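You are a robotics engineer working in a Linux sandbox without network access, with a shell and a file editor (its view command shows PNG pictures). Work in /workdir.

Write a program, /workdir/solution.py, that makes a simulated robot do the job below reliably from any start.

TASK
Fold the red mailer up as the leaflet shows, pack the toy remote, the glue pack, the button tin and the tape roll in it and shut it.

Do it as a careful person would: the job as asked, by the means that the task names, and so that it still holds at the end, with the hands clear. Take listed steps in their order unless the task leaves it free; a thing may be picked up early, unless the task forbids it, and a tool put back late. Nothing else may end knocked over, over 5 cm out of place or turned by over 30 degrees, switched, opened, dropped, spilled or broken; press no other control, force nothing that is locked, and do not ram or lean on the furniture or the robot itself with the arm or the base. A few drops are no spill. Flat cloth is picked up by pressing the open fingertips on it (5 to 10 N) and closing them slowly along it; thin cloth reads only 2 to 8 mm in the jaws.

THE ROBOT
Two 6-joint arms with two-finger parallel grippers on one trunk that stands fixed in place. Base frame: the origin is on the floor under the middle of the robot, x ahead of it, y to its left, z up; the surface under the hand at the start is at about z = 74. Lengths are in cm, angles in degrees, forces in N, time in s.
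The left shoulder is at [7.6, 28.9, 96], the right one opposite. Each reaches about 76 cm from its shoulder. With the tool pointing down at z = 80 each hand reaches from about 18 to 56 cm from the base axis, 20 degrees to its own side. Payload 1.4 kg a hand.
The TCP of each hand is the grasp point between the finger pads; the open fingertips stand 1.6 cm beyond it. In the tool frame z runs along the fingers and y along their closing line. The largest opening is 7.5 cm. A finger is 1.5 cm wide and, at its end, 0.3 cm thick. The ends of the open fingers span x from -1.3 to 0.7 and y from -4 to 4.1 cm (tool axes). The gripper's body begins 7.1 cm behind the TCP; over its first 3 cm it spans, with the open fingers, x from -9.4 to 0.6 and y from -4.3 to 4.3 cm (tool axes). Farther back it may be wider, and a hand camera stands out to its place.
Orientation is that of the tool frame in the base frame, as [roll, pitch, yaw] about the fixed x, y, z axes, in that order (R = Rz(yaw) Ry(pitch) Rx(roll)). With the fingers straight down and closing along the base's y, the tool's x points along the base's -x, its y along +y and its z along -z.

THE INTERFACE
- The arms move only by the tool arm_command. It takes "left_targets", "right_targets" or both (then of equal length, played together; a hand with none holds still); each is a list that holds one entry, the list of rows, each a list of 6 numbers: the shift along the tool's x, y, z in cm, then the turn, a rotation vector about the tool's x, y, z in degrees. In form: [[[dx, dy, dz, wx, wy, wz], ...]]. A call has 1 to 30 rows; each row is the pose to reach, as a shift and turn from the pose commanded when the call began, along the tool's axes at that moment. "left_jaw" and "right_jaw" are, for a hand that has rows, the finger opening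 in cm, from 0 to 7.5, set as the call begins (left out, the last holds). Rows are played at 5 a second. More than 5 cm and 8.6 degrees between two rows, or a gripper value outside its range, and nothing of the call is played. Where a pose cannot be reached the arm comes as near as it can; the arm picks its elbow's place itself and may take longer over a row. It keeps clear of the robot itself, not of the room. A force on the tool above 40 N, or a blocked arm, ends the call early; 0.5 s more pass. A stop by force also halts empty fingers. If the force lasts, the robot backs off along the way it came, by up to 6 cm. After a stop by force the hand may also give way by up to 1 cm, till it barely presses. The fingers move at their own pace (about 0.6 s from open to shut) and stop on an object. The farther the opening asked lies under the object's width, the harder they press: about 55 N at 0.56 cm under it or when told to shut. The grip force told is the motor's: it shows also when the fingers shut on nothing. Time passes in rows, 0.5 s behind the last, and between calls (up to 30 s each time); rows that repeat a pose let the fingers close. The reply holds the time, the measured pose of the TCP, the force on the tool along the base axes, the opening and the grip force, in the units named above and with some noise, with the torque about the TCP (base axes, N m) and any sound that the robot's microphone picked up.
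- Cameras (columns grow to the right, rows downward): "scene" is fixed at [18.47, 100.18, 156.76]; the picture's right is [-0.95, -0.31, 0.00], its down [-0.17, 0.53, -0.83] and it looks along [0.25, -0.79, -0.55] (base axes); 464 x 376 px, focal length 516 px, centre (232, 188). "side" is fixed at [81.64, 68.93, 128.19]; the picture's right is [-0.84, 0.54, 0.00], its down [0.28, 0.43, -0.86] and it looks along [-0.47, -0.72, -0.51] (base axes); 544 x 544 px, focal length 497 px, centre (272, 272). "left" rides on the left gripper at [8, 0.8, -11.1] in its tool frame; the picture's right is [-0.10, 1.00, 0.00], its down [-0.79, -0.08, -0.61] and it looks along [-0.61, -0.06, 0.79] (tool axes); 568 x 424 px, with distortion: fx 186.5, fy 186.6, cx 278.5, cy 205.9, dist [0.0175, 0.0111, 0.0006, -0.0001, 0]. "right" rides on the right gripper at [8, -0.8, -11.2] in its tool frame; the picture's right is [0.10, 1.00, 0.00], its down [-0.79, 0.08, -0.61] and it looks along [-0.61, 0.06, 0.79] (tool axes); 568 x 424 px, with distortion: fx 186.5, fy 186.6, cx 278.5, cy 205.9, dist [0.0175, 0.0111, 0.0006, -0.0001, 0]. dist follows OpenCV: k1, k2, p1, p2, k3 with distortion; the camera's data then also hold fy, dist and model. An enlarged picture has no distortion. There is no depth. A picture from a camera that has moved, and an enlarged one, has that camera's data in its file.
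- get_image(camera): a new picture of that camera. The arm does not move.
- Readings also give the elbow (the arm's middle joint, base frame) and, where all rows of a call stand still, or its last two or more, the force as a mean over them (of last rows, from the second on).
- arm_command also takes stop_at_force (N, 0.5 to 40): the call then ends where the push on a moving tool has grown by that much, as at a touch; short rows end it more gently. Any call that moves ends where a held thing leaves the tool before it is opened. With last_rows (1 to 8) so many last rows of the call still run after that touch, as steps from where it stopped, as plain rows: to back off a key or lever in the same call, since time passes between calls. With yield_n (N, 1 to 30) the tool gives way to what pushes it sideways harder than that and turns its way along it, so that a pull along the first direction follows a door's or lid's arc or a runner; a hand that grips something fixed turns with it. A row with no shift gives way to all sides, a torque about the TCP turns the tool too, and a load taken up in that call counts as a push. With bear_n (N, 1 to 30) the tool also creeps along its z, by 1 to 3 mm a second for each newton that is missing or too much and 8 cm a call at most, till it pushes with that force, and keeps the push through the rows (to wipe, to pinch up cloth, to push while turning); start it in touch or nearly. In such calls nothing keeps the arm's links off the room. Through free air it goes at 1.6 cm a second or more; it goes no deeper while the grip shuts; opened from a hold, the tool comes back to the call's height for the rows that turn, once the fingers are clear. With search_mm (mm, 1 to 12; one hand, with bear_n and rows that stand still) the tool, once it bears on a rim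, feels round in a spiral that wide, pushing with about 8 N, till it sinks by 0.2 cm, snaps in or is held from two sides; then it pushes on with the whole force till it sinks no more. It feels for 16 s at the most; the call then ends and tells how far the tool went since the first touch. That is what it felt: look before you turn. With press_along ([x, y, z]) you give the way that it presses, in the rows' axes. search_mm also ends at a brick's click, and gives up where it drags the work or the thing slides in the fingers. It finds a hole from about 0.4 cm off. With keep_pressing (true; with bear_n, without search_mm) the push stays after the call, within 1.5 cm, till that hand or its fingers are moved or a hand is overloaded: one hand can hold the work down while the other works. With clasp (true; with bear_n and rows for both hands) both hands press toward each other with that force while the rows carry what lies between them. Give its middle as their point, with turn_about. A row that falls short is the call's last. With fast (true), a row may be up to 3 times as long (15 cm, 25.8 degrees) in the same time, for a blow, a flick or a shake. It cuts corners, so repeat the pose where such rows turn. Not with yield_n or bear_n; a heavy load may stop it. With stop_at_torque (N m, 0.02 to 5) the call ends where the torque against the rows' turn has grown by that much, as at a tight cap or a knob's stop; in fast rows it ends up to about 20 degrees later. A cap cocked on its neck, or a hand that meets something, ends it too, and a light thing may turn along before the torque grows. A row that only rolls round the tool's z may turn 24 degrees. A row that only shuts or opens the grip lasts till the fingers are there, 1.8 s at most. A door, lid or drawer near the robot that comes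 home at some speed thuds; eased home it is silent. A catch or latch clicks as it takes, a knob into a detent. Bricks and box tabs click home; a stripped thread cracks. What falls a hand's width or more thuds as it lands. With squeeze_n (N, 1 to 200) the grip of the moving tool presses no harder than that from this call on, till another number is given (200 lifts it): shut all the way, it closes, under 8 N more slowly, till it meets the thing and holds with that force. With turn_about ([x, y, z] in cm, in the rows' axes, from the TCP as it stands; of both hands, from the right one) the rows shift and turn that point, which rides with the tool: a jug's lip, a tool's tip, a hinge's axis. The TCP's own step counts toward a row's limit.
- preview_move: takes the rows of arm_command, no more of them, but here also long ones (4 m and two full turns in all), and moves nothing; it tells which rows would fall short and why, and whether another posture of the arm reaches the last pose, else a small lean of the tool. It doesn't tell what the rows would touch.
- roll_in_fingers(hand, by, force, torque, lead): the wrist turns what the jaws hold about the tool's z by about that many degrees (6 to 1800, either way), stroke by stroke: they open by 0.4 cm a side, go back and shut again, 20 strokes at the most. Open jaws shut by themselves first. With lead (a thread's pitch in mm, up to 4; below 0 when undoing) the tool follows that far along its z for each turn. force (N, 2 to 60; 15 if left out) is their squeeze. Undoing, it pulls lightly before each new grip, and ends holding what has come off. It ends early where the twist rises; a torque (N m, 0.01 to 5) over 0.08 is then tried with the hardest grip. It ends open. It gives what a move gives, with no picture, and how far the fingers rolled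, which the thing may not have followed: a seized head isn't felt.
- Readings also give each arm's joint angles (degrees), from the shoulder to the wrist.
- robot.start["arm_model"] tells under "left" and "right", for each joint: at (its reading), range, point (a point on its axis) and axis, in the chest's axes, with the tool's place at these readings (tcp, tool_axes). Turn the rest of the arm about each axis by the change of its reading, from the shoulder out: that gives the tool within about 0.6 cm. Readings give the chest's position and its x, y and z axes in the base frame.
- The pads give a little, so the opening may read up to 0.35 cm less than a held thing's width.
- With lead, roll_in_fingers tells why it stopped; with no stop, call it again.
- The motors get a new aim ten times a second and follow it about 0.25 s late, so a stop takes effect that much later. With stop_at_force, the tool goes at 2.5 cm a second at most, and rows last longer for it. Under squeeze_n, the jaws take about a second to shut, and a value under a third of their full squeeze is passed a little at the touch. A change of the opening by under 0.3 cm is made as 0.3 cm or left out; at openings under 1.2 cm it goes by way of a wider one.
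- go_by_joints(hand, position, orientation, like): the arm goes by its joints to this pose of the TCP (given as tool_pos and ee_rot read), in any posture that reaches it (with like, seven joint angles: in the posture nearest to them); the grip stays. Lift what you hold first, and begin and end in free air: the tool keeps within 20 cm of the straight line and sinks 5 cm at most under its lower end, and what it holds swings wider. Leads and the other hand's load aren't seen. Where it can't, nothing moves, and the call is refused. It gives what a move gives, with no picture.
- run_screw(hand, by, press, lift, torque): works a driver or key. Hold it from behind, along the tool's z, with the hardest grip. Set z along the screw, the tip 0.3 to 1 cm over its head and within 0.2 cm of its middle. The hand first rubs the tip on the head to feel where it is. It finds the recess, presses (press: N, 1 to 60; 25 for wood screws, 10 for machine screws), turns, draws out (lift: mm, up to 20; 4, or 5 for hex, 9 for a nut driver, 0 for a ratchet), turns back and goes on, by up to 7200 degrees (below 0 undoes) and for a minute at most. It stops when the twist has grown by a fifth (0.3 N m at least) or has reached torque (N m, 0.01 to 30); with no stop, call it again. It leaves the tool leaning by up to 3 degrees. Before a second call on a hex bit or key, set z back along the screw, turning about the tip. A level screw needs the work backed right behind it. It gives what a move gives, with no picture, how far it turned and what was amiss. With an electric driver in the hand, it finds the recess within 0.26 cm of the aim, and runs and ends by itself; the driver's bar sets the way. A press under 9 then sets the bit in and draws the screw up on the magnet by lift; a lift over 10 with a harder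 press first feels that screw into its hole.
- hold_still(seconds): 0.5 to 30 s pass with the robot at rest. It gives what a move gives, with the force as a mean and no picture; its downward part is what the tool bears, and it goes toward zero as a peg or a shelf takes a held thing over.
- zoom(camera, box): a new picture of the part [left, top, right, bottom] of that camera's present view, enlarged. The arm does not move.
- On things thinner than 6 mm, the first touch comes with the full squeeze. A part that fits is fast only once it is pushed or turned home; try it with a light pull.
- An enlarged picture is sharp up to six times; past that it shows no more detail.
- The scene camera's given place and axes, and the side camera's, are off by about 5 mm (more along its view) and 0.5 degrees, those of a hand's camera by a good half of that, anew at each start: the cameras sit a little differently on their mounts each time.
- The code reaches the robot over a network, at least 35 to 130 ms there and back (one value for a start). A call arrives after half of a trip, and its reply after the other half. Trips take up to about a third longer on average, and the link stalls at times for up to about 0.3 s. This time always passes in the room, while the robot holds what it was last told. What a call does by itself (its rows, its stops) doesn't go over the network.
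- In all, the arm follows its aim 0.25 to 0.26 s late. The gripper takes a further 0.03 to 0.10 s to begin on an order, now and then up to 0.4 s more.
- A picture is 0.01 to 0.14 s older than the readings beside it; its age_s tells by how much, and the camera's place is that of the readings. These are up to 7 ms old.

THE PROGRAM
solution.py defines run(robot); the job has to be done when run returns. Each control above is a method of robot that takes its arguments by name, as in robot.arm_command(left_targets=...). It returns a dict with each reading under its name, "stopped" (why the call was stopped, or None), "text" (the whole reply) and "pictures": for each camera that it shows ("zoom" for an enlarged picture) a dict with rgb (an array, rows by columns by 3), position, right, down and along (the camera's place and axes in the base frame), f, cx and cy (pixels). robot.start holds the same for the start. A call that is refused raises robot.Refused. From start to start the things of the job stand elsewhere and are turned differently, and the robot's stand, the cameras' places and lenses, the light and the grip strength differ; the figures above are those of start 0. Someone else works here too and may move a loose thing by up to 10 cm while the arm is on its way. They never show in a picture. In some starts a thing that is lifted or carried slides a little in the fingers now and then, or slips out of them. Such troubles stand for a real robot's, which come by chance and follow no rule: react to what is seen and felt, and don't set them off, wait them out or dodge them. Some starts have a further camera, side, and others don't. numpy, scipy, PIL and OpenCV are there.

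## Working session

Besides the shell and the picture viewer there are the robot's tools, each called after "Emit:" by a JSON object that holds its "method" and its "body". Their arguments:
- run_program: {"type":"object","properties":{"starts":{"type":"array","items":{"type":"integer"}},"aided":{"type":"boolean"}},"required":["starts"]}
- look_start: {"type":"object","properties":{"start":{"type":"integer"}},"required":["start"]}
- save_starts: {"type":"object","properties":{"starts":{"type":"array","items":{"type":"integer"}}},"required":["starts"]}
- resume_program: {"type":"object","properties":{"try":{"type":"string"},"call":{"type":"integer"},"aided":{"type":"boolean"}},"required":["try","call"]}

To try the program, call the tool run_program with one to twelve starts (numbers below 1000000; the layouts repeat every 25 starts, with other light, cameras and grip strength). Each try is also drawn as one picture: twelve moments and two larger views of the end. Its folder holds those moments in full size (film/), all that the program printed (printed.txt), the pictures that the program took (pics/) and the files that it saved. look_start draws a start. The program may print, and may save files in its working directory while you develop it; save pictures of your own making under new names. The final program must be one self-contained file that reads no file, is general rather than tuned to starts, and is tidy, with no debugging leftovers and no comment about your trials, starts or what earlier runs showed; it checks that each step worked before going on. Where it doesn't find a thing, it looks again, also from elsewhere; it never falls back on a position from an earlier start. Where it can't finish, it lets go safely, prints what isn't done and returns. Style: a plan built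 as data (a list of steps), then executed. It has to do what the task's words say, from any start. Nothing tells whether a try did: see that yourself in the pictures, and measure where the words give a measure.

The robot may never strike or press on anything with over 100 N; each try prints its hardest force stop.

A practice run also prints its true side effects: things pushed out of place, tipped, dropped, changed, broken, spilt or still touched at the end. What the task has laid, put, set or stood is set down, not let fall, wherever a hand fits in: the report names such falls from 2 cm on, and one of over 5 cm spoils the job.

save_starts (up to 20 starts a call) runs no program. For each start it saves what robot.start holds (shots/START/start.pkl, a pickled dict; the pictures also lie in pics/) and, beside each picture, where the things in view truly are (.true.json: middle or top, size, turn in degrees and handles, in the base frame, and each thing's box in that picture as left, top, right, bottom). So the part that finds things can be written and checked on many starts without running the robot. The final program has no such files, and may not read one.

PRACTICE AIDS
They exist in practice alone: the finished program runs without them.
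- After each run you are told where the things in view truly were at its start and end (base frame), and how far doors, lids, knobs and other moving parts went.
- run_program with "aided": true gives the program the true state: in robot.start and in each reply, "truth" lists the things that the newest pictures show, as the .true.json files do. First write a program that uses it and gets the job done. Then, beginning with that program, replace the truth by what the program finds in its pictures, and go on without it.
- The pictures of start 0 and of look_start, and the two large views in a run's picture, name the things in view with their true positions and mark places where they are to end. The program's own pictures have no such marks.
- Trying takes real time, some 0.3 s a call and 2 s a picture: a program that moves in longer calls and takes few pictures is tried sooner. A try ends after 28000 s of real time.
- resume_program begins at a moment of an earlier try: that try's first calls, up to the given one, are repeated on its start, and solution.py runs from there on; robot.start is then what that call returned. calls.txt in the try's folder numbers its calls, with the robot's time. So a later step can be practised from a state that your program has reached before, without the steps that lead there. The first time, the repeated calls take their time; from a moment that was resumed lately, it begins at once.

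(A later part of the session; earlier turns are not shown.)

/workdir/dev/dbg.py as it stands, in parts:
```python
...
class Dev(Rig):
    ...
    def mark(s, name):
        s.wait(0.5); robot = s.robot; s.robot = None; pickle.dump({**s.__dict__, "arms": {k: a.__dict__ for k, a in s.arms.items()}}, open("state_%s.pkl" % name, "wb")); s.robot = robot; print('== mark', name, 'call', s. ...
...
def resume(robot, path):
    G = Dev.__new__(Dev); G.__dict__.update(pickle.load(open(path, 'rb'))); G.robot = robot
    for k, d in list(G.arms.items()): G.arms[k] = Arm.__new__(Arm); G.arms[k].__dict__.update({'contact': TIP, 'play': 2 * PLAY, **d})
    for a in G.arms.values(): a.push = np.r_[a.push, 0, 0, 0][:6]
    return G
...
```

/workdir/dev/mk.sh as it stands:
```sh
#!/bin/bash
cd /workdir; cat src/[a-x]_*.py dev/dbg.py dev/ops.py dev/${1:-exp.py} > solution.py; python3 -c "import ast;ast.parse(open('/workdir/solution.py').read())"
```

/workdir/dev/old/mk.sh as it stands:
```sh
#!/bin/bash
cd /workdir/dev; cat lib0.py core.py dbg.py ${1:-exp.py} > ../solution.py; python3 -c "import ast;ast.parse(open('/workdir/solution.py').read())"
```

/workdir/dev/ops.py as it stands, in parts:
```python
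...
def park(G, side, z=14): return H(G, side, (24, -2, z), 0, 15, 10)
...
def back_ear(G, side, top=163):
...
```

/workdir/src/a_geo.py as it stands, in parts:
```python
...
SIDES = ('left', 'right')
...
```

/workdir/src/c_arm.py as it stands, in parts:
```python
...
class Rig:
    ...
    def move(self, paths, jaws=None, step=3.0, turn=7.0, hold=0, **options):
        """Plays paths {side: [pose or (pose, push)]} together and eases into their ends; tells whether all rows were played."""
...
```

```bash
cd /workdir; cat src/c_arm.py; cat dev/dbg.py
```

```text
# ---------------------------------------------------------------- the arms

JOINTS = [0, 1, 3, 4, 5, 6]
PLAY = np.array([0.39, 0.36, 0.25, 0.55, 0.6, 0.65])          # degrees that friction holds a free joint back by
DRAG = np.array([0.1, 0.11, 0.12, 0.3, 1.0, 0.7])             # and more for each N m that its motor gives
SAG = np.array([0, -0.015, -0.035, -0.1, -0.25, 0])           # degrees it trails by for each N m of the arm's weight
LEAD = np.array([0, 0, 0, 0.45, 0.45, 0.45])                  # rows by which a joint follows later than the shoulder
GIVE = np.degrees(1 / np.array([80, 80, 80, 10, 10, 10.]))     # degrees a joint gives for each N m
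FLEX = 0.1 * GIVE                                             # the give that the readings do not show
FREE = np.zeros(6)                                            # a push is a force (N) and a moment (N cm)
TIP = np.array([0, 0, 1.6])                                   # between the fingertips, tool frame


def read_pose(reply, side):
    return pose(reply[side + '_tool_pos'], Rotation.from_euler('xyz', reply[side + '_ee_rot'], degrees=True).as_matrix())


class Linkage:
    """Forward and inverse kinematics of one arm, from the model that the robot gives."""

    def __init__(self, start, side):
        model, chest = start['arm_model'][side], np.array(start['chest position'])
        self.q0 = np.array(model['at'])[JOINTS]
        self.range = np.array(model['range'])[JOINTS]
        self.point = np.array(model['point'])[JOINTS] + chest
        self.axis = np.array([unit(model['axis'][i]) for i in JOINTS])
        self.tool = pose(np.array(model['tcp']) + chest, squared(model['tool_axes']))
        wrist = self.point[5] + self.axis[5] * (self.axis[5] @ (self.point[4] - self.point[5]))
        self.wrist = at(inv(self.tool), wrist)
        self.roll = self.tool[:3, :3].T @ self.axis[5]
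        self.normal = self.axis[1] * np.sign(self.axis[1] @ np.cross(Z, self.point[1] - self.point[0]))
        out = np.cross(self.normal, Z)
        self.azimuth = math.atan2(out[1], out[0])
        plane = [complex((p - self.point[0]) @ out, p[2]) for p in (*self.point[1:4], wrist)]
        self.shoulder, self.links = plane[0], np.diff(plane)
        self.hand = cmath.phase(complex(self.axis[5] @ out, self.axis[5][2]))
        self.swing = math.acos(self.axis[5] @ self.normal)
        self.signs = np.sign([self.axis[0][2], *(self.axis[1:4] @ self.normal), -np.cross(self.axis[4], self.axis[5]) @ self.normal])

    def forward(self, q):
        """The tool's pose, and a point and the direction of each joint's axis."""
        R, shift, points, axes = np.eye(3), np.zeros(3), [], []
        for axis, point, angle in zip(self.axis, self.point, np.radians(q - self.q0)):
            points.append(R @ point + shift)
            axes.append(R @ axis)
            R = R @ cv2.Rodrigues(axis * angle)[0]
            shift = points[-1] - R @ point
        return pose(shift, R) @ self.tool, np.array(points), np.array(axes)

    def inverse(self, T):
        """Joint angles for a pose, and the margin (degrees) to the nearest limit, below zero if out of reach."""
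        wrist, roll = at(T, self.wrist) - self.point[0] * (1, 1, 0), T[:3, :3] @ self.roll
        azimuth = math.atan2(wrist[1], wrist[0])
        c, s = math.cos(azimuth), math.sin(azimuth)
        pitch = self.hand - cmath.phase(complex(roll[0] * c + roll[1] * s, roll[2]))
        upper, fore, last = self.links
        span = complex(wrist[0] * c + wrist[1] * s, wrist[2]) - last * cmath.exp(-1j * pitch) - self.shoulder
        cosine = (abs(span) ** 2 - abs(upper) ** 2 - abs(fore) ** 2) / (2 * abs(upper) * abs(fore))
        elbow = cmath.phase(fore / upper) + math.acos(min(0.985, max(-1, cosine)))
        lift = cmath.phase((upper + fore * cmath.exp(-1j * elbow)) / span)
        swing = math.acos(min(1, max(-1, roll[1] * c - roll[0] * s))) - self.swing
        turns = np.array([azimuth - self.azimuth, lift, elbow, pitch - lift - elbow, swing])
        R = cv2.Rodrigues(Z * turns[0])[0] @ cv2.Rodrigues(self.normal * pitch)[0]
        R = R @ cv2.Rodrigues(self.axis[4] * self.signs[4] * swing)[0]
        rest = R.T @ T[:3, :3] @ self.tool[:3, :3].T
        spin = math.atan2(np.array([rest[2, 1] - rest[1, 2], rest[0, 2] - rest[2, 0], rest[1, 0] - rest[0, 1]]) @ self.axis[5],
                          np.trace(rest) - 1)
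        q = wrap(self.q0 + np.degrees(np.append(turns * self.signs, spin)))
        return q, min(np.min(q - self.range[:, 0]), np.min(self.range[:, 1] - q), 100 * (0.985 - cosine))


def joint_torques(points, axes, where, force):
    """Torque (N m) on each joint from a force at a place."""
    arm = where - points
    return (axes[:, 0] * (arm[:, 1] * force[2] - arm[:, 2] * force[1]) + axes[:, 1] * (arm[:, 2] * force[0] - arm[:, 0] * force[2])
            + axes[:, 2] * (arm[:, 0] * force[1] - arm[:, 1] * force[0])) / 100


def weight_torques(T, points, axes):
    """Torque on each joint from the arm's own weight."""
    masses = (((points[1] + points[2]) / 2, 1.2, 1), ((points[2] + points[3]) / 2, 0.9, 2), (points[4], 0.8, 3),
              (at(T, [-4.4, 0, -9]), 0.7, 5))
    return sum(joint_torques(points, axes, centre, -9.8 * mass * Z) * (np.arange(6) <= last) for centre, mass, last in masses)


class Arm(Linkage):
    """One arm: its readings, what it was last told, and how its true pose departs from the readings."""

    def __init__(self, start, side):
        super().__init__(start, side)
        self.side, self.sign = side, 1 if side == 'right' else -1
        self.errors = np.zeros(24)                            # joint offsets, joint flex, camera mount, arm mount
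        self.read_in(start)
        self.told, self.goal, self.planned = self.read.copy(), self.read.copy(), self.q.copy()
        self.heading, self.play, self.push, self.jaw, self.contact = np.zeros(6), 2 * PLAY, FREE, self.width, TIP

    def read_in(self, reply):
        self.q = np.array(reply[self.side + '_joint angles'])[JOINTS]
        self.read = read_pose(reply, self.side)
        self.force, self.moment = np.array(reply[self.side + '_force']), np.array(reply[self.side + '_moment'])
        self.width = reply[self.side + '_gripper_width']

    def true_pose(self, q, errors, load=0):
        """Where the tool is at these joint readings, under a load given as joint torques."""
        bent = q + errors[:6] + errors[6:12] * weight_torques(*self.forward(q)) + FLEX * load
        middle = pose([42, 0, TABLE])
        return middle @ nudge(errors[18:]) @ inv(middle) @ self.forward(bent)[0]

    def load(self):
        """Torque on each joint from what the tool touches, as far as it exceeds the joint's friction."""
        lag = self.inverse(self.read)[0] - self.inverse(self.told)[0]
        return (lag - np.clip(lag, -self.play, self.play)) / GIVE

    def pressing(self):
        """The force with which the fingertips push, reckoned from how far the joints lag."""
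        T, points, axes = self.forward(self.q)
        lag = self.inverse(self.told)[0] - self.inverse(self.read)[0] - self.play * self.heading
        lever = np.cross(axes, at(T, self.contact) - points) / 100 * (GIVE / self.play)[:, None]
        return np.linalg.lstsq(lever, lag / self.play, rcond=None)[0]

    def now(self):
        return self.true_pose(self.q, self.errors, self.load()) @ inv(self.forward(self.q)[0]) @ self.read

    def solve(self, goal, push=FREE):
        """Joint readings at which the tool is truly at goal while it pushes, the torques of that push, and the margin."""
        q, margin = self.inverse(goal)
        for _ in range(2):
            T, points, axes = self.forward(q)
            torques = joint_torques(points, axes, at(T, self.contact), push[:3]) + axes @ push[3:] / 100
            q, margin = self.inverse(T @ inv(self.true_pose(q, self.errors, -torques)) @ goal)
        return q, torques, margin

    def orders(self, aims):
        """The poses to tell for a run of aims, with the slow wrist joints led ahead."""
        aimed, q = np.array(aims).transpose(1, 0, 2)
        aimed = aimed + LEAD * np.diff(q, axis=0, append=q[-1:])
        return [self.forward(row)[0] for row in np.clip(aimed, self.range[:, 0] + 2.5, self.range[:, 1] - 2.5)]


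class Rig:
    """Moves the arms to true poses, making up for friction, sag and the give of the joints."""

    def __init__(self, robot):
        self.robot = robot
        self.arms = {side: Arm(robot.start, side) for side in SIDES}
        self.slips = 0

    def call(self, name, **arguments):
        reply = getattr(self.robot, name)(**arguments)
        if 'left_tool_pos' in reply:
            for arm in self.arms.values():
                arm.read_in(reply)
        return reply

    def wait(self, seconds):
        self.call('hold_still', seconds=seconds)

    def move(self, paths, jaws=None, step=3.0, turn=7.0, hold=0, **options):
        """Plays paths {side: [pose or (pose, push)]} together and eases into their ends; tells whether all rows were played."""
        legs = {}
        for side, path in paths.items():
            arm, path = self.arms[side], path if isinstance(path, list) else [path]
            legs[side] = [(arm.goal, arm.push)] + [p if isinstance(p, tuple) else (p, FREE) for p in path]
            if not arm.push.any():
                arm.planned = arm.q
        count = max(map(len, legs.values()))
        legs = {side: path + path[-1:] * (count - len(path)) for side, path in legs.items()}
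        rows = {side: [] for side in paths}
        for i in range(count - 1):
            sizes = np.array([(*gap(path[i][0], path[i + 1][0]), np.linalg.norm((path[i][1] - path[i + 1][1])[:3]))
                              for path in legs.values()])
            parts = max(1, math.ceil((sizes / (step, turn, 5)).max() - 1e-6))
            shares = list(np.arange(1, parts + 1) / parts)
            if i == count - 2 and (sizes[:, :2] / parts > (0.7, 2.5)).any():
                shares[-1:] = 1 - 0.4 / parts, 1 - 0.1 / parts, 1
            for side, path in legs.items():
                (A, a), (B, b) = path[i:i + 2]
                rows[side] += [self.row(self.arms[side], blend(A, B, s), a + s * (b - a)) for s in shares]
        for side, width in (jaws or {}).items():
            self.arms[side].jaw = options[side + '_jaw'] = float(width)
        return self.play({side: self.arms[side].orders(aims + aims[-1:] * hold) for side, aims in rows.items()}, options)

    def row(self, arm, goal, push):
        """The joint readings to aim at so that the arm comes to goal and pushes there, and those it will then have."""
        q, torques, arm.margin = arm.solve(goal, push)
        arm.heading = np.clip(arm.heading + (q - arm.planned) / 0.15, -1, 1)
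        weight = weight_torques(*arm.forward(q))
        arm.goal, arm.push, arm.planned, arm.play = goal, push, q, PLAY + DRAG * abs(torques - weight)
        return q + GIVE * torques + arm.play * arm.heading + SAG * weight, q

    def play(self, poses, options):
        rows = {side: [self.arms[side].told] for side in poses}
        for targets in zip(*poses.values()):
            sizes = [gap(done[-1], target) for done, target in zip(rows.values(), targets)]
            parts = max(1, math.ceil((np.array(sizes) / (4.8, 8.4)).max()))
            for done, target in zip(rows.values(), targets):
                done += [blend(done[-1], target, s) for s in np.arange(1, parts + 1) / parts]
        count = len(next(iter(rows.values())))
        for first in range(1, count, 30):
            arguments = dict(options)
            for side, path in rows.items():
                arm = self.arms[side]
                shifts = [inv(arm.told) @ T for T in path[first:first + 30]]
                arguments[side + '_targets'] = [[[*D[:3, 3].tolist(), *rotvec(D[:3, :3]).tolist()] for D in shifts]]
                arm.told = path[first:first + 30][-1]
            reply = self.call('arm_command', **arguments)
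            if reply['stopped'] and 'left the tool' in reply['text']:
                self.slips += 1
                row = min(first + int(re.search(r'row (\d+)', reply['text'])[1]) - 1, count - 1)
                rest = {side: rows[side][row:] if side in rows else [arm.told] * (count - row) for side, arm in self.arms.items()}
                for arm in self.arms.values():
                    arm.told = arm.read.copy()
                return self.play(rest, options)
            halted = [side for side in SIDES if reply['stopped'] or any(key.startswith(side + ' hand out of') for key in reply)]
            for arm in map(self.arms.get, halted):
                arm.told, arm.goal, arm.planned, arm.push = arm.read.copy(), arm.now(), arm.q.copy(), FREE
            if halted:
                return False
        return True

import pickle, os
from PIL import Image
np.set_printoptions(precision=2, suppress=True, linewidth=200)
def campose(c): return pose(c['position'], squared([c['right'], c['down'], c['along']]))
def proj(c, T, P):
    q = at(inv(T), P); return np.stack([c['cx'] + c['f'] * q[..., 0] / q[..., 2], c['cy'] + c['f'] * q[..., 1] / q[..., 2]], -1)
TNAME = {'front wall': 'front', 'back wall': 'back', 'lid': 'lid', 'tuck flap': 'tuck'}
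for _s in SIDES:
    for _a, _b in (('front ear', 'front ear'), ('back ear', 'back ear'), ('outer wall', 'outer'), ('wall top', 'top'), ('inner wall', 'inner'), ('lid wing', 'wing')): TNAME[_s + ' ' + _a] = _s + ' ' + _b
SHORT = lambda n: ''.join(w[0] for w in n.split()).upper() if ' ' in n else n
class Dev(Rig):
    slips = 0
    def __init__(s, robot, start=None):
        s.robot = robot; st = start or robot.start
        s.arms = {side: Arm(st, side) for side in SIDES}; s.calls = 0; s.log = []; s.ang = {}; s.states = {}
        s.fixed = {k: {a: b for a, b in c.items() if a != 'rgb'} for k, c in st['pictures'].items() if k in ('scene', 'side')}
    def call(s, name, **kw):
        r = Rig.call(s, name, **kw); s.calls += 1
        if 'left_tool_pos' in r:
            for line in r['text'].split('\n'):
                key = line.split(':')[0]
                if not (key.startswith(('left_', 'right_', 'chest')) or key == 't' or 'joints allow' in key or 'stops so far' in key or not key): print('  !! call', s.calls, line[:170])
            s.log.append({k: dict(told=a.told.copy(), q=a.q, F=a.force, m=a.moment, head=a.heading.copy()) for k, a in s.arms.items()})
        return r
    def row(s, arm, goal, push):
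        T = Rig.row(s, arm, goal, push)
        if arm.margin < 0: print('  IK', arm.side, 'margin %.0f' % arm.margin, arm.planned.round(0))
        return T
    def go(s, left=None, right=None, left_jaw=None, right_jaw=None, **kw):
        return s.move({k: v for k, v in (('left', left), ('right', right)) if v is not None}, {k: v for k, v in (('left', left_jaw), ('right', right_jaw)) if v is not None}, **kw)
    def snap(s, name, p=(0, 0, 4), size=50, cam='side', M=None):
        p = at(s.M, p); c = s.fixed[cam]; T = campose(c); u, v = proj(c, T, p); h = size * c['f'] / at(inv(T), p)[2] / 2
        W, H = 2 * c['cx'], 2 * c['cy']
        r = s.call('zoom', camera=cam, box=[int(max(0, u - h)), int(max(0, v - h * H / W)), int(min(W, u + h)), int(min(H, v + h * H / W))])
        Image.fromarray(r['pictures']['zoom']['rgb']).save('s%03d_%s.png' % (s.calls, name)); s.tell(r, name); return r
    def tell(s, r, name=''):
        if 'DRY' in globals(): s.ang = {k: (83 if name in ('free', 'grasp') else 20) if k == 'front' else 45 for k in PANELS}
        t = r.get('truth') or []; m = [x for x in t if x['name'] == 'red mailer']; s.things = {x['name']: x for x in t}
        seen = {TNAME[x['name'][11:]]: x['now'] for x in t if 'now' in x}; s.ang.update(seen)
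        if m: s.seenM = on_table(*m[0]['centre'][:2], m[0]['yaw'])
        print('  [%d %s]' % (s.calls, name), ' '.join('%s=%.0f' % (SHORT(k), seen[k]) for k in PANELS if abs(seen.get(k, 0)) >= 0.5), *[(*x['centre'], x['yaw'], x['tilt']) for x in m])
    def sync(s): s.M = s.seenM
    def where(s, *sides, tip=TIP):
        for k in sides:
            a = s.arms[k]; M = s.M
            print('   %s tip' % k[0], at(inv(M) @ a.now(), tip), 'goal', at(inv(M) @ a.goal, tip), 'P', (M[:3, :3].T @ a.pressing()).round(1), 'w', a.width, 'lag', (a.inverse(a.told)[0] - a.q).round(1), 'F', (M[:3, :3].T @ a.force).round(1))
    def T(s, p, z, x, tip=TIP, push=None):
        R = aim(z, x); T = s.M @ pose(np.array(p, float) - R @ np.array(tip), R)
        return T if push is None else (T, s.M[:3, :3] @ np.array(push, float))
    def mark(s, name):
        s.wait(0.5); robot = s.robot; s.robot = None; pickle.dump({**s.__dict__, "arms": {k: a.__dict__ for k, a in s.arms.items()}}, open("state_%s.pkl" % name, "wb")); s.robot = robot; print('== mark', name, 'call', s.calls)
def begin(robot):
    G = Dev(robot); G.tell(robot.start); G.sync()
    for k, a in G.arms.items():
        a.errors = pickle.load(open('/workdir/runs/006_start9/x_%s.pkl' % k, 'rb')); a.goal = a.now()
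    return G
def resume(robot, path):
    G = Dev.__new__(Dev); G.__dict__.update(pickle.load(open(path, 'rb'))); G.robot = robot
    for k, d in list(G.arms.items()): G.arms[k] = Arm.__new__(Arm); G.arms[k].__dict__.update({'contact': TIP, 'play': 2 * PLAY, **d})
    for a in G.arms.values(): a.push = np.r_[a.push, 0, 0, 0][:6]
    return G
def hand(M, side, point, spin=0, tilt=0, pitch=0, tip=TIP, push=None, moment=(0, 0, 0)):
    """Written for the right hand, mirrored for the left."""
    m = np.array([1 if side == 'right' else -1, 1, 1])
    Q = rot(X, pitch) @ rot(Y, tilt) @ rot(Z, spin)
    R = aim(Q @ -Z * m, Q @ -Y * m)
    T = M @ pose(np.array(point, float) * m - R @ (np.array(tip, float) * (1, m[0], 1)), R)
    return T if push is None else (T, np.r_[M[:3, :3] @ (np.array(push, float) * m), M[:3, :3] @ (np.array(moment, float) * m * m[0])])
def peek(G, cam, name, p, size=12):
    a = G.arms[cam]; s = 1 if cam == 'left' else -1
    C = a.now() @ pose([8, 0.8 * s, -11.15], squared([[-0.1 * s, 1, 0], [-0.79, -0.08 * s, -0.61], [-0.61, -0.06 * s, 0.79]]))
    q = at(inv(C) @ G.M, p); u, v = 278.5 + 186.5 * q[0] / q[2], 206 + 186.5 * q[1] / q[2]; h = size * 186.5 / q[2] / 2
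    r = G.call('zoom', camera=cam, box=[int(max(0, u - h)), int(max(0, v - h * .75)), int(min(568, u + h)), int(min(424, v + h * .75))])
    Image.fromarray(r['pictures']['zoom']['rgb']).save('s%03d_%s.png' % (G.calls, name)); G.tell(r, name); return r
```

```bash
cd /workdir; cat dev/ops.py dev/exp.py; cat dev/dry.py
```

```text
OTHER = dict(left='right', right='left')
def H(G, *a, **k): return hand(G.M, *a, **k)
def park(G, side, z=14): return H(G, side, (24, -2, z), 0, 15, 10)
def drag(G, x, y, yaw):
    for k in SIDES: G.arms[k].contact = TIP
    for i in range(3):
        A, B = G.M, on_table(x, y, yaw); print('   drag', gap(A, B))
        if gap(A, B)[0] < 1.2 and gap(A, B)[1] < 3: break
        P = lambda M, k, z, f=0: hand(M, k, (8.5, 0, z), 0, 12, 8, push=(0, 0, -f))
        G.move({k: P(A, k, 4) for k in SIDES}, {k: 0 for k in SIDES}); G.move({k: [P(A, k, 0.3), P(A, k, 0.3, 7)] for k in SIDES}, step=1)
        d = lambda k: 0.3 * 7 * unit(at(B, (8.5 * G.arms[k].sign, 0, 0)) - at(A, (8.5 * G.arms[k].sign, 0, 0)))
        Q = lambda M, k: (P(M, k, 0.3)[0], np.r_[d(k) - 7 * Z, 0, 0, 0])
        G.move({k: [Q(A, k), Q(B, k), P(B, k, 0.3, 7), P(B, k, 0.3), P(B, k, 4)] for k in SIDES}, step=1); G.snap('drag'); G.sync()
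def front_wall(G, side='right', p=30, t=44):
    o = OTHER[side]; a, b = G.arms[side], G.arms[o]
    def see(n): G.snap(n, (0, -6, 3), size=36); G.where(side, tip=a.contact)
    b.contact = TIP; B = lambda z, f=0, s=0: H(G, o, (-2, 3.5, z), 0, 40, -5, push=(0, -s, -f))
    def S(v, z, w, fv=0, fz=0, p=p, t=t, u=6, x=0.6):
        a.contact = np.array((x, a.sign * w / 2, 1.6)); return H(G, side, (u, v, z), 90, t, p, (x, w / 2, 1.6), (0, fv, fz))
    N = lambda v, z, fv=0, fz=0: S(v, z, 3.5, fv, fz, 15, 0, 7.5, 0)
    edge = lambda e: np.array([-5.4 - 5.75 * cos(e), 5.75 * sin(e)])
    G.move({side: [N(-12.6, 11)]}); G.move({o: [B(11), B(1.5)], side: [N(-12.6, 5), N(-12.4, 1)]}, {o: 0, side: 3.5}); G.move({o: [B(0.3), B(0.3, 25)]}, step=1)
    G.move({side: [N(-12.0, 0), N(-11.9, 0, 0, -1.5), N(-11.15, 0, 2, -1.5), N(-11.15, 0, 4.5, -1), N(-11.15, 0, 4.5, -0.5), N(-11.15, 0, 4.5)], o: [B(0.3, 25)] * 3 + [B(0.3, 25, 3)]}, step=0.4); see('push')
    ft = lambda e: min(0.55 * e + 5, 1.1 * e) / 5.75
    A = lambda e, n=7: N(*edge(e), n * cos(e) + 0.7 * ft(e) * sin(e) * n / 7, -n * sin(e) + 0.7 * ft(e) * cos(e) * n / 7)
    G.move({side: [A(e, min(7, 4.5 + e / 5)) for e in (0.5, 1, 1.5, 2, 3, 4, 6, 8, 11, 14)], o: [B(0.3, 25, 4)]}); see('lift')
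    G.move({side: [A(e) for e in np.linspace(17, 38, 8)]}, hold=2); see('lift')
    G.move({side: [A(28), A(18), A(15, 0), N(-13, 3)], o: [B(0.3, 25, 4)] * 2 + [B(0.3, 25)]}, step=0.8); see('down')
    if G.ang['front'] < 8: return
    for w in (4, 2.8):
        e0 = G.ang['front']; d = (edge(e0)[1] - 0.55) / cos(p); lead = d * np.array([sin(p), -cos(p)]); print('   overlap', d)
        L = lambda e, k=1: S(*(edge(e) + lead), w, k * ft(e) * sin(e), k * ft(e) * cos(e))
        G.move({side: [S(-12.6, 2.2, w), S(-12.2, 0.55, w), L(e0, 0)]}, {side: w}, step=0.7); see('under')
        G.move({side: [L(e) for e in np.linspace(e0 + 8, 90 - p, 5)], o: [B(0.3, 25, 3)]}, step=0.6, hold=3); see('up')
        if w == 4: G.move({side: [L(45, 0.6), L(30, 0.2), L(24, 0), S(-12.6, 2.2, w)], o: [B(0.3, 25)]}, step=0.7); see('down')
    r = 5.75 - d; w0 = 90 - p; a.contact = np.array((0.6, 0, 1.6))
    def W(w, r, f=0, m=0): return H(G, side, (6, -5.4 - r * cos(w), 0.15 + r * sin(w)), 90, t, 90 - w, (0.6, 0, 1.6), (0, 0, -f), (-m, 0, 0))
    G.move({side: [W(w0, r, 3, 35)]}, {side: 0}, step=0.6, hold=3); see('grasp')
    G.move({o: [B(0.3), B(11), park(G, o)], side: [W(w0, r, 8, 35)]}); see('alone')
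    top = max(w for w in range(120, 143) if a.solve(W(w, r)[0])[2] > 4); print('top', top)
    for ww in ((70, 90), (110, 125), (top,)):
        G.move({side: [W(w, r, 12, 0.55 * w + 5 + 12 * r * cos(w)) for w in ww]}); see('w%d' % ww[-1])
    G.wait(12); see('held')
    G.move({side: [W(w, r, 6, max(0, 1.3 * (w - 84))) for w in (125, 105, 84)]}); G.move({side: [W(84, r), W(84, 8)]}, {side: 3}); see('free'); G.sync()
I4 = np.eye(4)
def spot(panel, point, **ang):
    ang = {k.replace('_', ' ') if k in ('front', 'back', 'lid', 'tuck') else 'right ' + k.replace('_', ' '): v for k, v in ang.items()}
    T = panel_poses(I4, ang)[panel if panel in MIDDLE_PANELS else 'right ' + panel]
    return T if point is None else at(T, point)
def attach(G, side, panel, point, z, x, tip=TIP, push=(0, 0, 0), moment=(0, 0, 0), **ang):
    P = spot(panel, None, **ang); m = np.array([1 if side == 'right' else -1, 1, 1])
    R = aim(P[:3, :3] @ z * m, P[:3, :3] @ x * m)
    return G.M @ pose(at(P, point) * m - R @ (np.array(tip, float) * (1, m[0], 1)), R), np.r_[G.M[:3, :3] @ (np.array(push, float) * m), G.M[:3, :3] @ (np.array(moment, float) * m * m[0])]
def press(G, side, u, v, f=16, tilt=12, pitch=5):
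    G.arms[side].contact = TIP; P = lambda z, f=0: H(G, side, (u, v, z), 0, tilt, pitch, push=(0, 0, -f))
    G.move({side: [P(11), P(1.5)]}, {side: 0}); G.move({side: [P(0.3), P(0.3, f)]}, step=1)
    return [P(0.3), P(11)]
def front_ear(G, side, top=157):
    o = OTHER[side]; a = G.arms[side]; w = G.ang['front']; a.contact = TIP
    def see(n): G.snap(n, (a.sign * 10, -4, 3), size=30); G.where(side)
    E = lambda e, s=2.3, m=0: attach(G, side, 'front ear', (14.3, -5.4 - s, 0.15), Y, -X, moment=(0, 0, m), front=w, front_ear=e)
    G.move({side: [E(12, 11)]}, {side: 4.5}); up = press(G, o, 6.5, 1)
    G.move({side: [E(12)]}, step=2); G.move({side: [E(12)]}, {side: 0}, hold=3); see('grasp')
    G.move({side: [E(e, m=e / 18) for e in np.linspace(12, top, 9)]}, turn=8, hold=5); see('folded')
    G.move({side: [E(e) for e in np.linspace(top, 88, 5)]}, turn=8); G.move({side: [E(88), E(88), E(88, 11)]}, {side: 3.5}); G.move({o: up + [park(G, o)]}); see('free'); G.sync()
def steady(G, side, u, v, f=18, tilt=15, pitch=5):
    G.arms[side].contact = TIP; P = lambda z, f=0, s=0: H(G, side, (u, v, z), 0, tilt, pitch, push=(-s, 0, -f))
    G.move({side: [P(11), P(1.5)]}, {side: 0}); G.move({side: [P(0.3), P(0.3, f)]}, step=1)
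    return (lambda s=0: P(0.3, f, s)), [P(0.3), P(11)]
def nip(G, side, hold, edge, r, v, top, N=4.5, tilt=15, pitch=0, w=4.5):
    """Lifts an edge by the friction of a pad, and lets it down again."""
    a = G.arms[side]; o = OTHER[side]; a.contact = np.array((0, -a.sign * w / 2, 1.6))
    def see(n): G.snap(n, (a.sign * edge, v, 2), size=24); G.where(side, tip=a.contact)
    P = lambda u, z, fu=0, fz=0: H(G, side, (u, v, z), 0, tilt, pitch, (0, -w / 2, 1.6), (-fu, 0, -fz))
    A = lambda e, n=N: P(edge - r + r * cos(e), r * sin(e), n * cos(e), n * sin(e) * 0.5)
    G.move({side: [P(edge + 1.5, 8), P(edge + 1.2, 1)]}, {side: w})
    G.move({side: [P(edge + 0.85, 0), P(edge + 0.75, 0, 0, 1.5), P(edge, 0, 2, 1.5), P(edge, 0, N, 1), P(edge, 0, N, 0.5), P(edge, 0, N)], o: [hold(), hold(), hold(), hold(N / 2)]}, step=0.4); see('push')
    G.move({side: [A(e) for e in (0.6, 1.2, 1.8, 2.4, 3.5, 5, 7, 10, *np.arange(14, top + 1, 4))]}, hold=2); see('lift')
    G.move({side: [A(top * 0.7), A(top * 0.4), A(top * 0.4, 0), P(edge + 2, 2.5)], o: [hold(N / 2), hold(N / 2), hold()]}, step=0.8); see('down')
def back_ear(G, side, top=163):
    o = OTHER[side]; a = G.arms[side]
    def see(n): G.snap(n, (a.sign * 10, 6, 3), size=30); G.where(side)
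    hold, up = steady(G, o, 6, 7.4)
    nip(G, side, hold, 15.35, 4.85, 7.4, 42); a.contact = TIP
    def A(e, r=3.4):
        f = min(e, 150) / 60
        return H(G, side, spot('back ear', (10.5 + r, 7.4, -0.3), back_ear=e), 0, np.interp(e, (15, 120), (40, 5)), 0, push=(-f * sin(e), 0, f * cos(e)))
    if G.ang[side + ' back ear'] >= 10:
        G.move({side: [H(G, side, (16.9, 7.4, 1.5), 0, 40, 0)]}, {side: 0})
        G.move({side: [H(G, side, (16.5, 7.4, 0.55), 0, 40, 0), A(15)]}, step=0.7); see('under')
        G.move({side: [A(e) for e in np.linspace(15, top, 11)]}, step=1, turn=4, hold=5); see('folded')
        G.move({side: [A(140), A(115), A(90), A(75), A(75, 9)]}, step=1.5)
    G.move({o: up + [park(G, o)], side: [park(G, side)]}); see('free'); G.sync()
def run(robot):
    G = resume(robot, '/workdir/runs/025_start9/state_drag.pkl')
    front_wall(G); G.move({'right': park(G, 'right')})
    if G.ang['front'] < 70: return
    G.mark('front')
    for k in ('right', 'left'): front_ear(G, k)
    G.mark('fears')
    for k in ('left', 'right'): back_ear(G, k)
    G.mark('ears')
exec(open('/workdir/dev/base.py').read()); exec(open('/workdir/dev/model.py').read())
class Fake:
    class Refused(Exception): pass
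    def __init__(s, n):
        s.start = shot(n); s.K = {k: Linkage(s.start, k) for k in SIDES}; s.G = None
        s.T = {k: read_pose(s.start, k) for k in s.K}; s.jaw = {k: 7.5 for k in s.K}; s.t = 0; s.n = 0
    def reply(s):
        r = dict(stopped=None, text='t: 0', t=s.t, pictures={}, truth=[])
        for k in s.K:
            q = s.K[k].inverse(s.T[k])[0]; F = s.K[k].forward(q)[0]; r[k + '_tool_pos'] = F[:3, 3]; r[k + '_ee_rot'] = Rotation.from_matrix(F[:3, :3]).as_euler('xyz', degrees=True)
            r[k + '_joint angles'] = np.insert(q, 2, 0); r[k + '_force'] = [0, 0, 0]; r[k + '_moment'] = [0, 0, 0]; r[k + '_gripper_width'] = s.jaw[k]; r[k + '_finger_force'] = 0
        return r
    def arm_command(s, **kw):
        s.n += 1; T0 = dict(s.T); N = max(len(kw[k + '_targets'][0]) for k in s.K if k + '_targets' in kw); worst = (9,)
        for i in range(N):
            for k in s.K:
                if k + '_targets' in kw: s.T[k] = T0[k] @ nudge(kw[k + '_targets'][0][i]); s.jaw[k] = kw.get(k + '_jaw', s.jaw[k])
            if i % 3 == 0 or i == N - 1:
                S = {k: parts(s.K[k], s.T[k], s.jaw[k])[0] for k in s.K}; LK = ('motor', 'j4', 'fore', 'upper')
                C = {k: [np.vstack([P[::1 if l else 3] for n, P in S[k].items() if (n in LK) == l]) for l in (False, True)] for k in S}
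                for l1 in (0, 1):
                    tree = cKDTree(C['left'][l1])
                    for l2 in (0, 1): worst = min(worst, (tree.query(C['right'][l2], distance_upper_bound=9)[0].min() - (0, 0.7, 1.7)[l1 + l2], i, ('hands', 'hand-link', 'links')[l1 + l2]))
                for k in S:
                    P = np.vstack([S[k][n] for n in ('cam', 'wrist', 'motor', 'j4')]); P = P[(P[:, 2] < 99) & (P[:, 2] > 84)]
                    if len(P) and P[:, 0].min() < 16 and i == N - 1: print('  BODY call', s.n, k, 'row', i, 'x %.1f' % P[:, 0].min())
        if worst[0] < float(os.environ.get("GAP", 2)): print('  ARMS call', s.n, 'gap %.1f row %d %s' % worst)
        return s.reply()
    def hold_still(s, **kw): s.n += 1; return s.reply()
    def zoom(s, **kw): s.n += 1; return dict(pictures={'zoom': {'rgb': np.zeros((8, 8, 3), np.uint8)}}, truth=[])
    def get_image(s, camera): s.n += 1; return dict(pictures={camera: s.start['pictures'][camera]}, truth=[])
if __name__ == '__main__':
    os.makedirs('/tmp/dry', exist_ok=True); os.chdir('/tmp/dry')
    g = {'DRY': True}; exec(open('/workdir/solution.py').read(), g); F = Fake(int(sys.argv[1]))
    old = g['resume']
    def res(robot, path):
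        G = old(robot, path); F.n = G.calls
        for k, a in G.arms.items(): F.T[k] = a.told.copy(); F.jaw[k] = a.jaw
        return G
    if len(sys.argv) > 2: g['Dev'].sync = lambda s: setattr(s, 'M', on_table(*map(float, sys.argv[2:5])) if s.calls else s.seenM)
    g['resume'] = res; g['run'](F)
```

```bash
cd /workdir; ls runs | tail -20; ls pics start0/pics; ls runs/045_start9 runs/035_start9; cat dev/base.py dev/model.py dev/q.py
```

```text
029_start9
030_start9
031_start9
032_start9
033_start16
033_start3
033_start9
034_start9
035_start9
036_start9
037_start9
038_start9
039_start9
040_start9
041_start3
041_start9
042_start9
043_start9
044_start9
045_start9
pics:

start0/pics:
000_left.json
000_left.png
000_right.json
000_right.png
000_scene.json
000_scene.png
000_side.json
000_side.png
runs/035_start9:
calls.txt
film
film.png
pics
printed.txt
s045_over.png
s047_press.png
s049_around.png
s051_grasp.png
s054_folded.png
s058_free.png
s061_over.png
s063_press.png
s065_around.png
s067_grasp.png
s070_folded.png
s074_free.png
s080_nip.png
s082_nip.png
s084_nip.png
s086_nip.png
s089_free.png
s095_nip.png
s097_nip.png
s099_nip.png
s101_nip.png
s104_free.png
solution.py
state_ears.pkl
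state_fears.pkl

runs/045_start9:
calls.txt
film
film.png
pics
printed.txt
s019_push.png
s021_lift.png
s023_lift.png
s025_down.png
solution.py
import sys, pickle, json, glob, os
for _f in sorted(glob.glob('/workdir/src/[a-x]_*.py')): exec(compile(open(_f).read(), _f, 'exec'))
np.set_printoptions(precision=2, suppress=True, linewidth=200)
def shot(n):
    s = pickle.load(open(f'/workdir/shots/{n}/start.pkl', 'rb')); th = {}
    for f in glob.glob(f'/workdir/shots/{n}/pics/*.true.json'):
        for t in json.load(open(f))['things']: th[t['name']] = t
    s['truth'] = list(th.values()); return s
# dev only: clearance model and viewer
from scipy.spatial import cKDTree
from PIL import Image
def _box(x0,x1,y0,y1,z0,z1,s=0.8):
    g=[np.linspace(a,b,max(2,int(abs(b-a)/s)+1)) for a,b in ((x0,x1),(y0,y1),(z0,z1))]
    P=np.stack(np.meshgrid(*g,indexing='ij'),-1); m=np.ones(P.shape[:3],bool); m[1:-1,1:-1,1:-1]=False; return P[m]
def _cyl(a,b,r,s=1.2):
    a,b=np.array(a,float),np.array(b,float); d=unit(b-a); e=unit(np.cross(d,[.3,.5,.81])); f=np.cross(d,e)
    t=np.linspace(0,1,max(2,int(np.linalg.norm(b-a)/s)+1)); an=np.linspace(0,2*np.pi,max(6,int(6.28*r/s)),endpoint=False)
    ring=np.outer(np.cos(an),e)+np.outer(np.sin(an),f)
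    return np.vstack([(a+np.outer(t,b-a))[:,None]+r*ring[None]][0].reshape(-1,3).tolist()+[*(a+r*.5*ring),*(b+r*.5*ring),a,b])
_F=[]
for t in np.arange(0,7.31,0.3):
    xl=np.interp(t,[0,0.4,3.7,5.2,6.1,7.3],[-0.7,-1.1,-4.0,-6.2,-9.3,-9.3]); xr=np.interp(t,[0,7.3],[0.6,1.0]); th=np.interp(t,[0,2,3,5,6,7.3],[0.27,0.55,0.8,1.6,2.2,2.3])
    for x in np.linspace(xl,xr,max(3,int((xr-xl)/0.4)+1)): _F+=[(x,0,1.6-t),(x,th,1.6-t)]
_F=np.array(_F); _B=_box(-9.2,0.8,-4.4,4.4,-5.8,-8.2); _W=np.vstack([_cyl((-4.4,0,-8),(-4.4,0,-19.7),2.9),_box(-9.3,-7,-1.4,1.4,-8,-10.8)])
_C=np.vstack([_box(7.3,10,-1.9,1.9,-10.6,-13.4),_cyl((-1.5,0,-12.8),(7.5,0,-12),0.5)])
def parts(K,T,jaw):
    q,m=K.inverse(T); F,p,a=K.forward(q); W=at(F,K.wrist); o=-a[4]*np.sign(a[4]@(W-p[4]))
    return {'f+':at(F,_F+[0,jaw/2,0]),'f-':at(F,_F*[1,-1,1]-[0,jaw/2,0]),'body':at(F,_B),'wrist':at(F,_W),'cam':at(F,_C),
      'motor':_cyl(W+3*o,W+8.8*o,3.0),'j4':_cyl(p[3]-3.5*a[3],p[3]+3.5*a[3],3.2),'fore':_cyl(p[3],p[2],3.6,1.6),'upper':_cyl(p[1],p[2],4.2,2.5)},q,m
def panel_dist(P,poses):
    out={}
    for n,T in poses.items():
        q=at(inv(T),P); o=PANELS[n][3]; lo,hi=o.min(0),o.max(0)
        near=(np.abs(q[:,2]-.15)<3)&(q[:,0]>lo[0]-3)&(q[:,0]<hi[0]+3)&(q[:,1]>lo[1]-3)&(q[:,1]<hi[1]+3)
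        if not near.any(): continue
        q=q[near]; h=cv2.convexHull(o.astype(np.float32))[:,0].astype(float); e=np.roll(h,-1,0)-h; nn=np.stack([e[:,1],-e[:,0]],1)/np.linalg.norm(e,axis=1)[:,None]
        d=np.maximum(0,((q[:,None,:2]-h[None])*nn[None]).sum(-1).max(1)); out[n]=float(np.hypot(d,np.maximum(0,np.abs(q[:,2]-.15)-.15)).min())
    return out
def clear(KS,hands,M,ang,lim=1.0):
    S={k:parts(KS[k],*v) for k,v in hands.items()}; poses=panel_poses(M,ang); msg=[]
    for k,(pp,q,m) in S.items():
        if m<4: msg.append('%s LIMIT %.0f %s'%(k[0],m,q.round(0)))
        for n,P in pp.items():
            if n in('upper','elbow'): continue
            if n[0]!='f' or n=='fore':
                if P[:,2].min()<TABLE+1.2: msg.append('%s.%s/table %.1f'%(k[0],n,P[:,2].min()-TABLE))
            for pn,d in panel_dist(P,poses).items():
                if d<lim: msg.append('%s.%s/%s %.1f'%(k[0],n,pn.replace('right ','R').replace('left ','L'),d))
    if len(S)==2:
        best=min((cKDTree(P).query(Q)[0].min(),a,b) for a,P in S['left'][0].items() for b,Q in S['right'][0].items())
        if best[0]<5: msg.append('ARMS %.1f %s-%s'%best)
    return msg,S
def draw(S,M,ang,view,size=330,scale=6.,mid=(0,0,9)):
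    az,el=view; d=M[:3,:3]@np.array([sin(az)*cos(el),-cos(az)*cos(el),sin(el)]); r=M[:3,:3]@np.array([cos(az),sin(az),0]); u=np.cross(d,r); c=at(M,mid)
    px=lambda P: (np.stack([(P-c)@r,-(P-c)@u],1)*scale+size/2).astype(np.int32)
    im=np.full((size,size,3),255,np.uint8); items=[]
    for n,T in panel_poses(M,ang).items():
        P=at(T,np.c_[PANELS[n][3],np.full(len(PANELS[n][3]),.15)]); items.append(((P.mean(0)-c)@d-(30 if n=='floor' and el>5 else 0),px(P),(230,90,90)))
    for k,(pp,q,m) in S.items():
        for n,P in pp.items(): items.append(((P.mean(0)-c)@d,cv2.convexHull(px(P))[:,0],(90,170,90) if k=='left' else (90,120,220)))
    for _,P,col in sorted(items,key=lambda t:t[0]):
        o=im.copy(); cv2.fillPoly(o,[P],col); im=cv2.addWeighted(o,.55,im,.45,0); cv2.polylines(im,[P],True,(0,0,0),1,cv2.LINE_AA)
    return im
def sheet(cases,KS,M,views=((0,0),(90,0),(0,89)),out='/tmp/a.png',cols=2,**kw):
    ims=[]
    for name,hands,ang in cases:
        msg,S=clear(KS,hands,M,ang); print(name,'|',' ; '.join(msg),'|',*[s[1].round(0) for s in S.values()])
        im=np.hstack([draw(S,M,ang,v,**kw) for v in views]); cv2.putText(im,name,(4,14),0,.5,(0,0,0),1); ims.append(im)
    while len(ims)%cols: ims.append(ims[0]*0)
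    Image.fromarray(np.vstack([np.hstack(ims[i:i+cols]) for i in range(0,len(ims),cols)])).save(out)
exec(open('/workdir/dev/base.py').read()); exec(open('/workdir/dev/model.py').read())
_d=open('/workdir/dev/dbg.py').read(); exec(_d[_d.index('def hand('):_d.index('def peek(')])
_o=open('/workdir/dev/ops.py').read(); I4=np.eye(4); exec(_o[_o.index('def spot('):_o.index('def attach(')])
KS={k:Linkage(shot(9),k) for k in SIDES}
import itertools
def cloud(k,T,jaw):
    pp,q,m=parts(KS[k],T,jaw); return np.vstack([P[::2] for P in pp.values()]),m
def armgap(A,B): return min(cKDTree(a).query(b,distance_upper_bound=12)[0].min() for a in A for b in B)
AR={k:Arm(shot(9),k) for k in SIDES}; LK=('motor','j4','fore','upper')
def told(k,goal,contact=TIP):
    a=AR[k]; a.contact=np.array(contact,float); T,push=goal if isinstance(goal,tuple) else (goal,FREE)
    q,tq,m=a.solve(T,push); return a.forward(q+GIVE*tq)[0]
def clouds(k,T,jaw):
    pp,q,m=parts(KS[k],T,jaw); return [np.vstack([P[::1 if l else 3] for n,P in pp.items() if (n in LK)==l]) for l in (False,True)],m
def room(A,B): return min(cKDTree(a[l1]).query(b[l2],distance_upper_bound=12)[0].min()-(0,.7,1.7)[l1+l2] for a in A for b in B for l1 in (0,1) for l2 in (0,1))
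```

View /workdir/start0/pics/000_side.png

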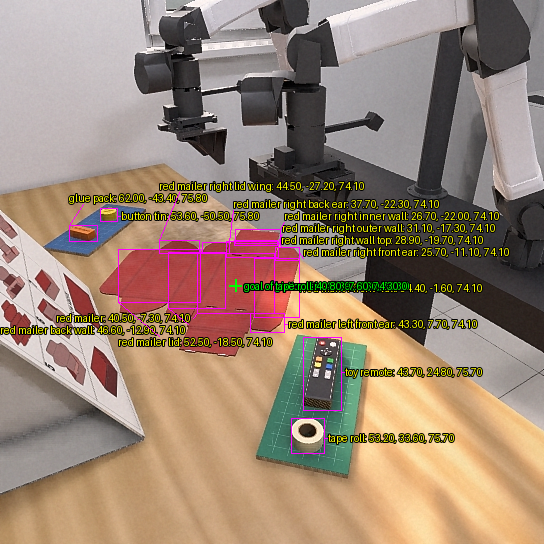

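```bash
cd /workdir; cat > dev/exp.py <<'E'
def run(robot):
    G = resume(robot, '/workdir/runs/035_start9/state_fears.pkl')
    G.move({k: park(G, k) for k in SIDES})
    for k in ('left', 'right'): back_ear(G, k)
    G.mark('ears')
E
bash dev/mk.sh; python3 dev/dry.py 9 35.6 4 -78 | grep -E "IK|ARMS|Error|BODY"
```

```text
  BODY call 76 left row 6 x 15.8
  BODY call 77 left row 12 x 15.8
  BODY call 78 left row 5 x 15.8
  BODY call 92 left row 18 x 15.7
  BODY call 109 left row 18 x 15.7
```

Emit:
{"method": "resume_program", "body": {"try": "035_start9", "call": 75, "aided": true}}

```text
start 9: the program ran to its end; ended at 199 s after 30 calls; force stops 0; side effects: none; picture: runs/046_start9/film.png
truly, at the start (base frame, cm): red mailer middle [42.2, 4.6, 74.1], turned -92.0 degrees; toy remote middle [46.3, 36.3, 75.7], turned -5.0 degrees; red mailer inside top [42.6, 4.6, 74.3], turned -92.0 degrees; glue pack middle [49.2, -38.2, 75.8], turned -130.0 degrees; button tin middle [39.8, -32.4, 75.8], turned -122.0 degrees; tape roll middle [33.4, 37.8, 75.7], turned 83.0 degrees; red mailer right front ear middle [33.6, -8.0, 74.1], turned to -0.0 degrees (shut 90.0, open 0.0); red mailer right wall top middle [41.7, -12.4, 74.1], turned to 0.0 degrees (shut 90.0, open 0.0); red mailer right outer wall middle [41.8, -9.2, 74.1], turned to -0.0 degrees (shut 90.0, open 0.0); red mailer right inner wall middle [41.5, -15.6, 74.1], turned to 0.0 degrees (shut 90.0, open 0.0); red mailer left front ear middle [34.5, 17.7, 74.1], turned to -0.0 degrees (shut 90.0, open 0.0); red mailer front wall middle [34.0, 4.9, 74.1], turned to -0.0 degrees (shut 90.0, open 0.0); red mailer right back ear middle [50.0, -8.6, 74.1], turned to 0.0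 degrees (shut 90.0, open 0.0); red mailer left outer wall middle [42.7, 18.3, 74.1], turned to -0.0 degrees (shut 90.0, open 0.0); red mailer left wall top middle [42.8, 21.6, 74.1], turned to 0.0 degrees (shut 90.0, open 0.0); red mailer left inner wall middle [42.9, 24.7, 74.1], turned to 0.0 degrees (shut 90.0, open 0.0)
truly, at the end (base frame, cm): red mailer middle [35.6, 4.0, 74.1], turned -78.0 degrees; toy remote middle [46.3, 36.3, 75.7], turned -5.0 degrees; red mailer inside top [36.0, 4.0, 74.3], turned -78.0 degrees; glue pack middle [49.2, -38.2, 75.8], turned -130.0 degrees; button tin middle [39.8, -32.4, 75.8], turned -122.0 degrees; tape roll middle [33.4, 37.8, 75.7], turned 83.0 degrees; red mailer right inner wall middle [39.7, -15.8, 74.3], turned to 0.0 degrees (shut 90.0, open 0.0); red mailer left inner wall middle [31.5, 23.7, 74.2], turned to 0.0 degrees (shut 90.0, open 0.0); red mailer right wall top middle [39.1, -12.7, 74.2], turned to 0.0 degrees (shut 90.0, open 0.0); red mailer left wall top middle [32.1, 20.6, 74.2], turned to 0.0 degrees (shut 90.0, open 0.0); red mailer right front ear middle [34.4, -7.4, 77.2], turned to 79.2 degrees (shut 90.0, open 0.0); red mailer right outer wall middle [38.4, -9.5, 74.2], turned to 0.7 degrees (shut 90.0, open 0.0); red mailer left front ear middle [30.0, 13.8, 77.2], turned to 84.1 degrees (shut 90.0, open 0.0); red mailer left outer wall middle [32.8, 17.4, 74.2], turned to 0.5 degrees (shut 90.0, open 0.0); goods board middle [44.1, -35.0, 74.4], turned -122.0 degrees; red mailer right back ear middle [45.7, -4.7, 76.5], turned to 88.3 degrees (shut 90.0, open 0.0)
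truly, parts that move: red mailer right front ear turns from 90 (shut) to 0 (open) degrees: -0 at the start, -6.6 to 146.7 on the way, 79.2 at the end; red mailer right wall top turns from 90 (shut) to 0 (open) degrees: 0 at the start, -0.1 to 0 on the way, 0 at the end; red mailer right outer wall turns from 90 (shut) to 0 (open) degrees: -0 at the start, -0 to 0.8 on the way, 0.7 at the end; red mailer right inner wall turns from 90 (shut) to 0 (open) degrees: 0 at the start, -0.1 to 0 on the way, 0 at the end; red mailer left front ear turns from 90 (shut) to 0 (open) degrees: -0 at the start, -6.6 to 154.6 on the way, 84.1 at the end; red mailer front wall turns from 90 (shut) to 0 (open) degrees: -0 at the start, -0 to 139.2 on the way, 81.9 at the end; red mailer right back ear turns from 90 (shut) to 0 (open) degrees: 0 at the start, 0 to 161.7 on the way, 88.3 at the end; red mailer left outer wall turns from 90 (shut) to 0 (open) degrees: -0 at the start, -0 to 0.7 on the way, 0.5 at the end
  [81 push] LFE=84 LBE=1 LO=0 LW=1 RBE=1 RO=1 RW=1 (35.6, 4.0, 74.2, -78.0, 0)
   l tip [-15.29   7.27  -0.09] goal [-15.35   7.4   -0.  ] P [ 3.4 -0.1  4.3] w 4.54 lag [ 1.6  1.1 -2.7 -1.7 -5.3  1.7] F [-5.1 -4.   1. ]
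  [83 lift] LFE=84 LBE=5 LO=0 LW=1 RBE=1 RO=1 RW=1 (35.6, 4.0, 74.2, -78.0, 0)
   l tip [-13.36   7.47   3.27] goal [-14.1    7.4    3.25] P [ 1.3 -0.1  1.1] w 4.5 lag [ 1.1 -0.8 -2.   0.5 -0.3  0.7] F [-2.4  0.5 -2.1]
  [85 down] LBE=5 LO=0 LW=1 RBE=1 RO=1 RW=1 (35.6, 4.0, 74.2, -78.0, 0)
   l tip [-17.9    6.91   2.49] goal [-17.35   7.4    2.5 ] P [0.2 0.3 2.6] w 4.5 lag [-0.  -0.7 -0.8  0.9 -0.7 -0.8] F [ 2.6  3.9 -2.3]
  [87 free] LFE=84 LO=0 RFE=79 RBE=1 RO=1 (35.6, 4.0, 74.2, -78.0, 0)
   l tip [-24.58  -2.52  14.07] goal [-24.  -2.  14.] P [ 1.7  0.3 -2.4] w 4.5 lag [ 0.   0.9 -0.4  0.1 -1.5 -0.7] F [1.6 1.5 0.5]
  [92 push] LFE=84 LBE=5 LO=0 LW=1 RBE=1 RO=1 RW=1 (35.6, 4.0, 74.2, -78.0, 0)
   r tip [15.03  7.53  0.03] goal [15.35  7.4  -0.  ] P [-3.6 -0.2  2.2] w 4.57 lag [ 1.8  1.1 -1.8 -0.9 -5.6  1.6] F [ 6.6 -8.2  1.1]
  [94 lift] LFE=84 LBE=5 LO=0 LW=1 RFE=79 RBE=36 RO=1 RW=1 (35.6, 4.0, 74.2, -78.0, 0)
   r tip [14.06  7.61  3.12] goal [14.1   7.4   3.25] P [-3.3 -0.1 -1.2] w 4.57 lag [ 1.8 -1.5 -1.  -0.1 -2.4  1.5] F [ 3.4 -0.1 -1.4]
  [96 down] LFE=84 LBE=5 LO=0 LW=1 RBE=16 RO=1 RW=1 (35.6, 4.0, 74.2, -78.0, 0)
   r tip [17.31  7.35  2.4 ] goal [17.35  7.4   2.5 ] P [-0.1  0.3 -0. ] w 4.54 lag [-0.4 -2.1  1.1  0.2  0.4 -0.6] F [-1.7  9.  -1.7]
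  [99 under] LFE=84 LBE=5 LO=0 LW=1 RBE=16 RO=1 RW=1 (35.6, 4.0, 74.2, -78.0, 0)
   r tip [14.68  7.64  0.77] goal [13.9  7.4  0.6] P [-2.3 -0.4 -1.5] w 0.0 lag [ 1.3 -1.5  0.3 -0.4 -1.4  1. ] F [ 4.4  7.1 -1.6]
  [101 folded] LFE=84 LBE=5 LO=0 LW=1 RFE=79 RBE=162 RO=1 RW=1 (35.6, 4.0, 74.2, -78.0, 0)
   r tip [7.01 7.57 1.25] goal [7.38 7.4  1.57] P [-0.1 -0.1 -0.7] w 0.0 lag [ 0.4  1.9 -0.8 -0.7  0.6  0.4] F [ 3.5 -6.5  3. ]
  [104 free] LFE=84 LO=0 RFE=79 RBE=88 RO=1 (35.6, 4.0, 74.1, -78.0, 0)
   r tip [24.02 -1.89 13.83] goal [24. -2. 14.] P [ 0.3 -0.4  2.1] w 0.0 lag [-0.5 -1.4  0.5 -0.2  0.5 -0.7] F [0.  5.5 0.3]
== mark ears call 105
```

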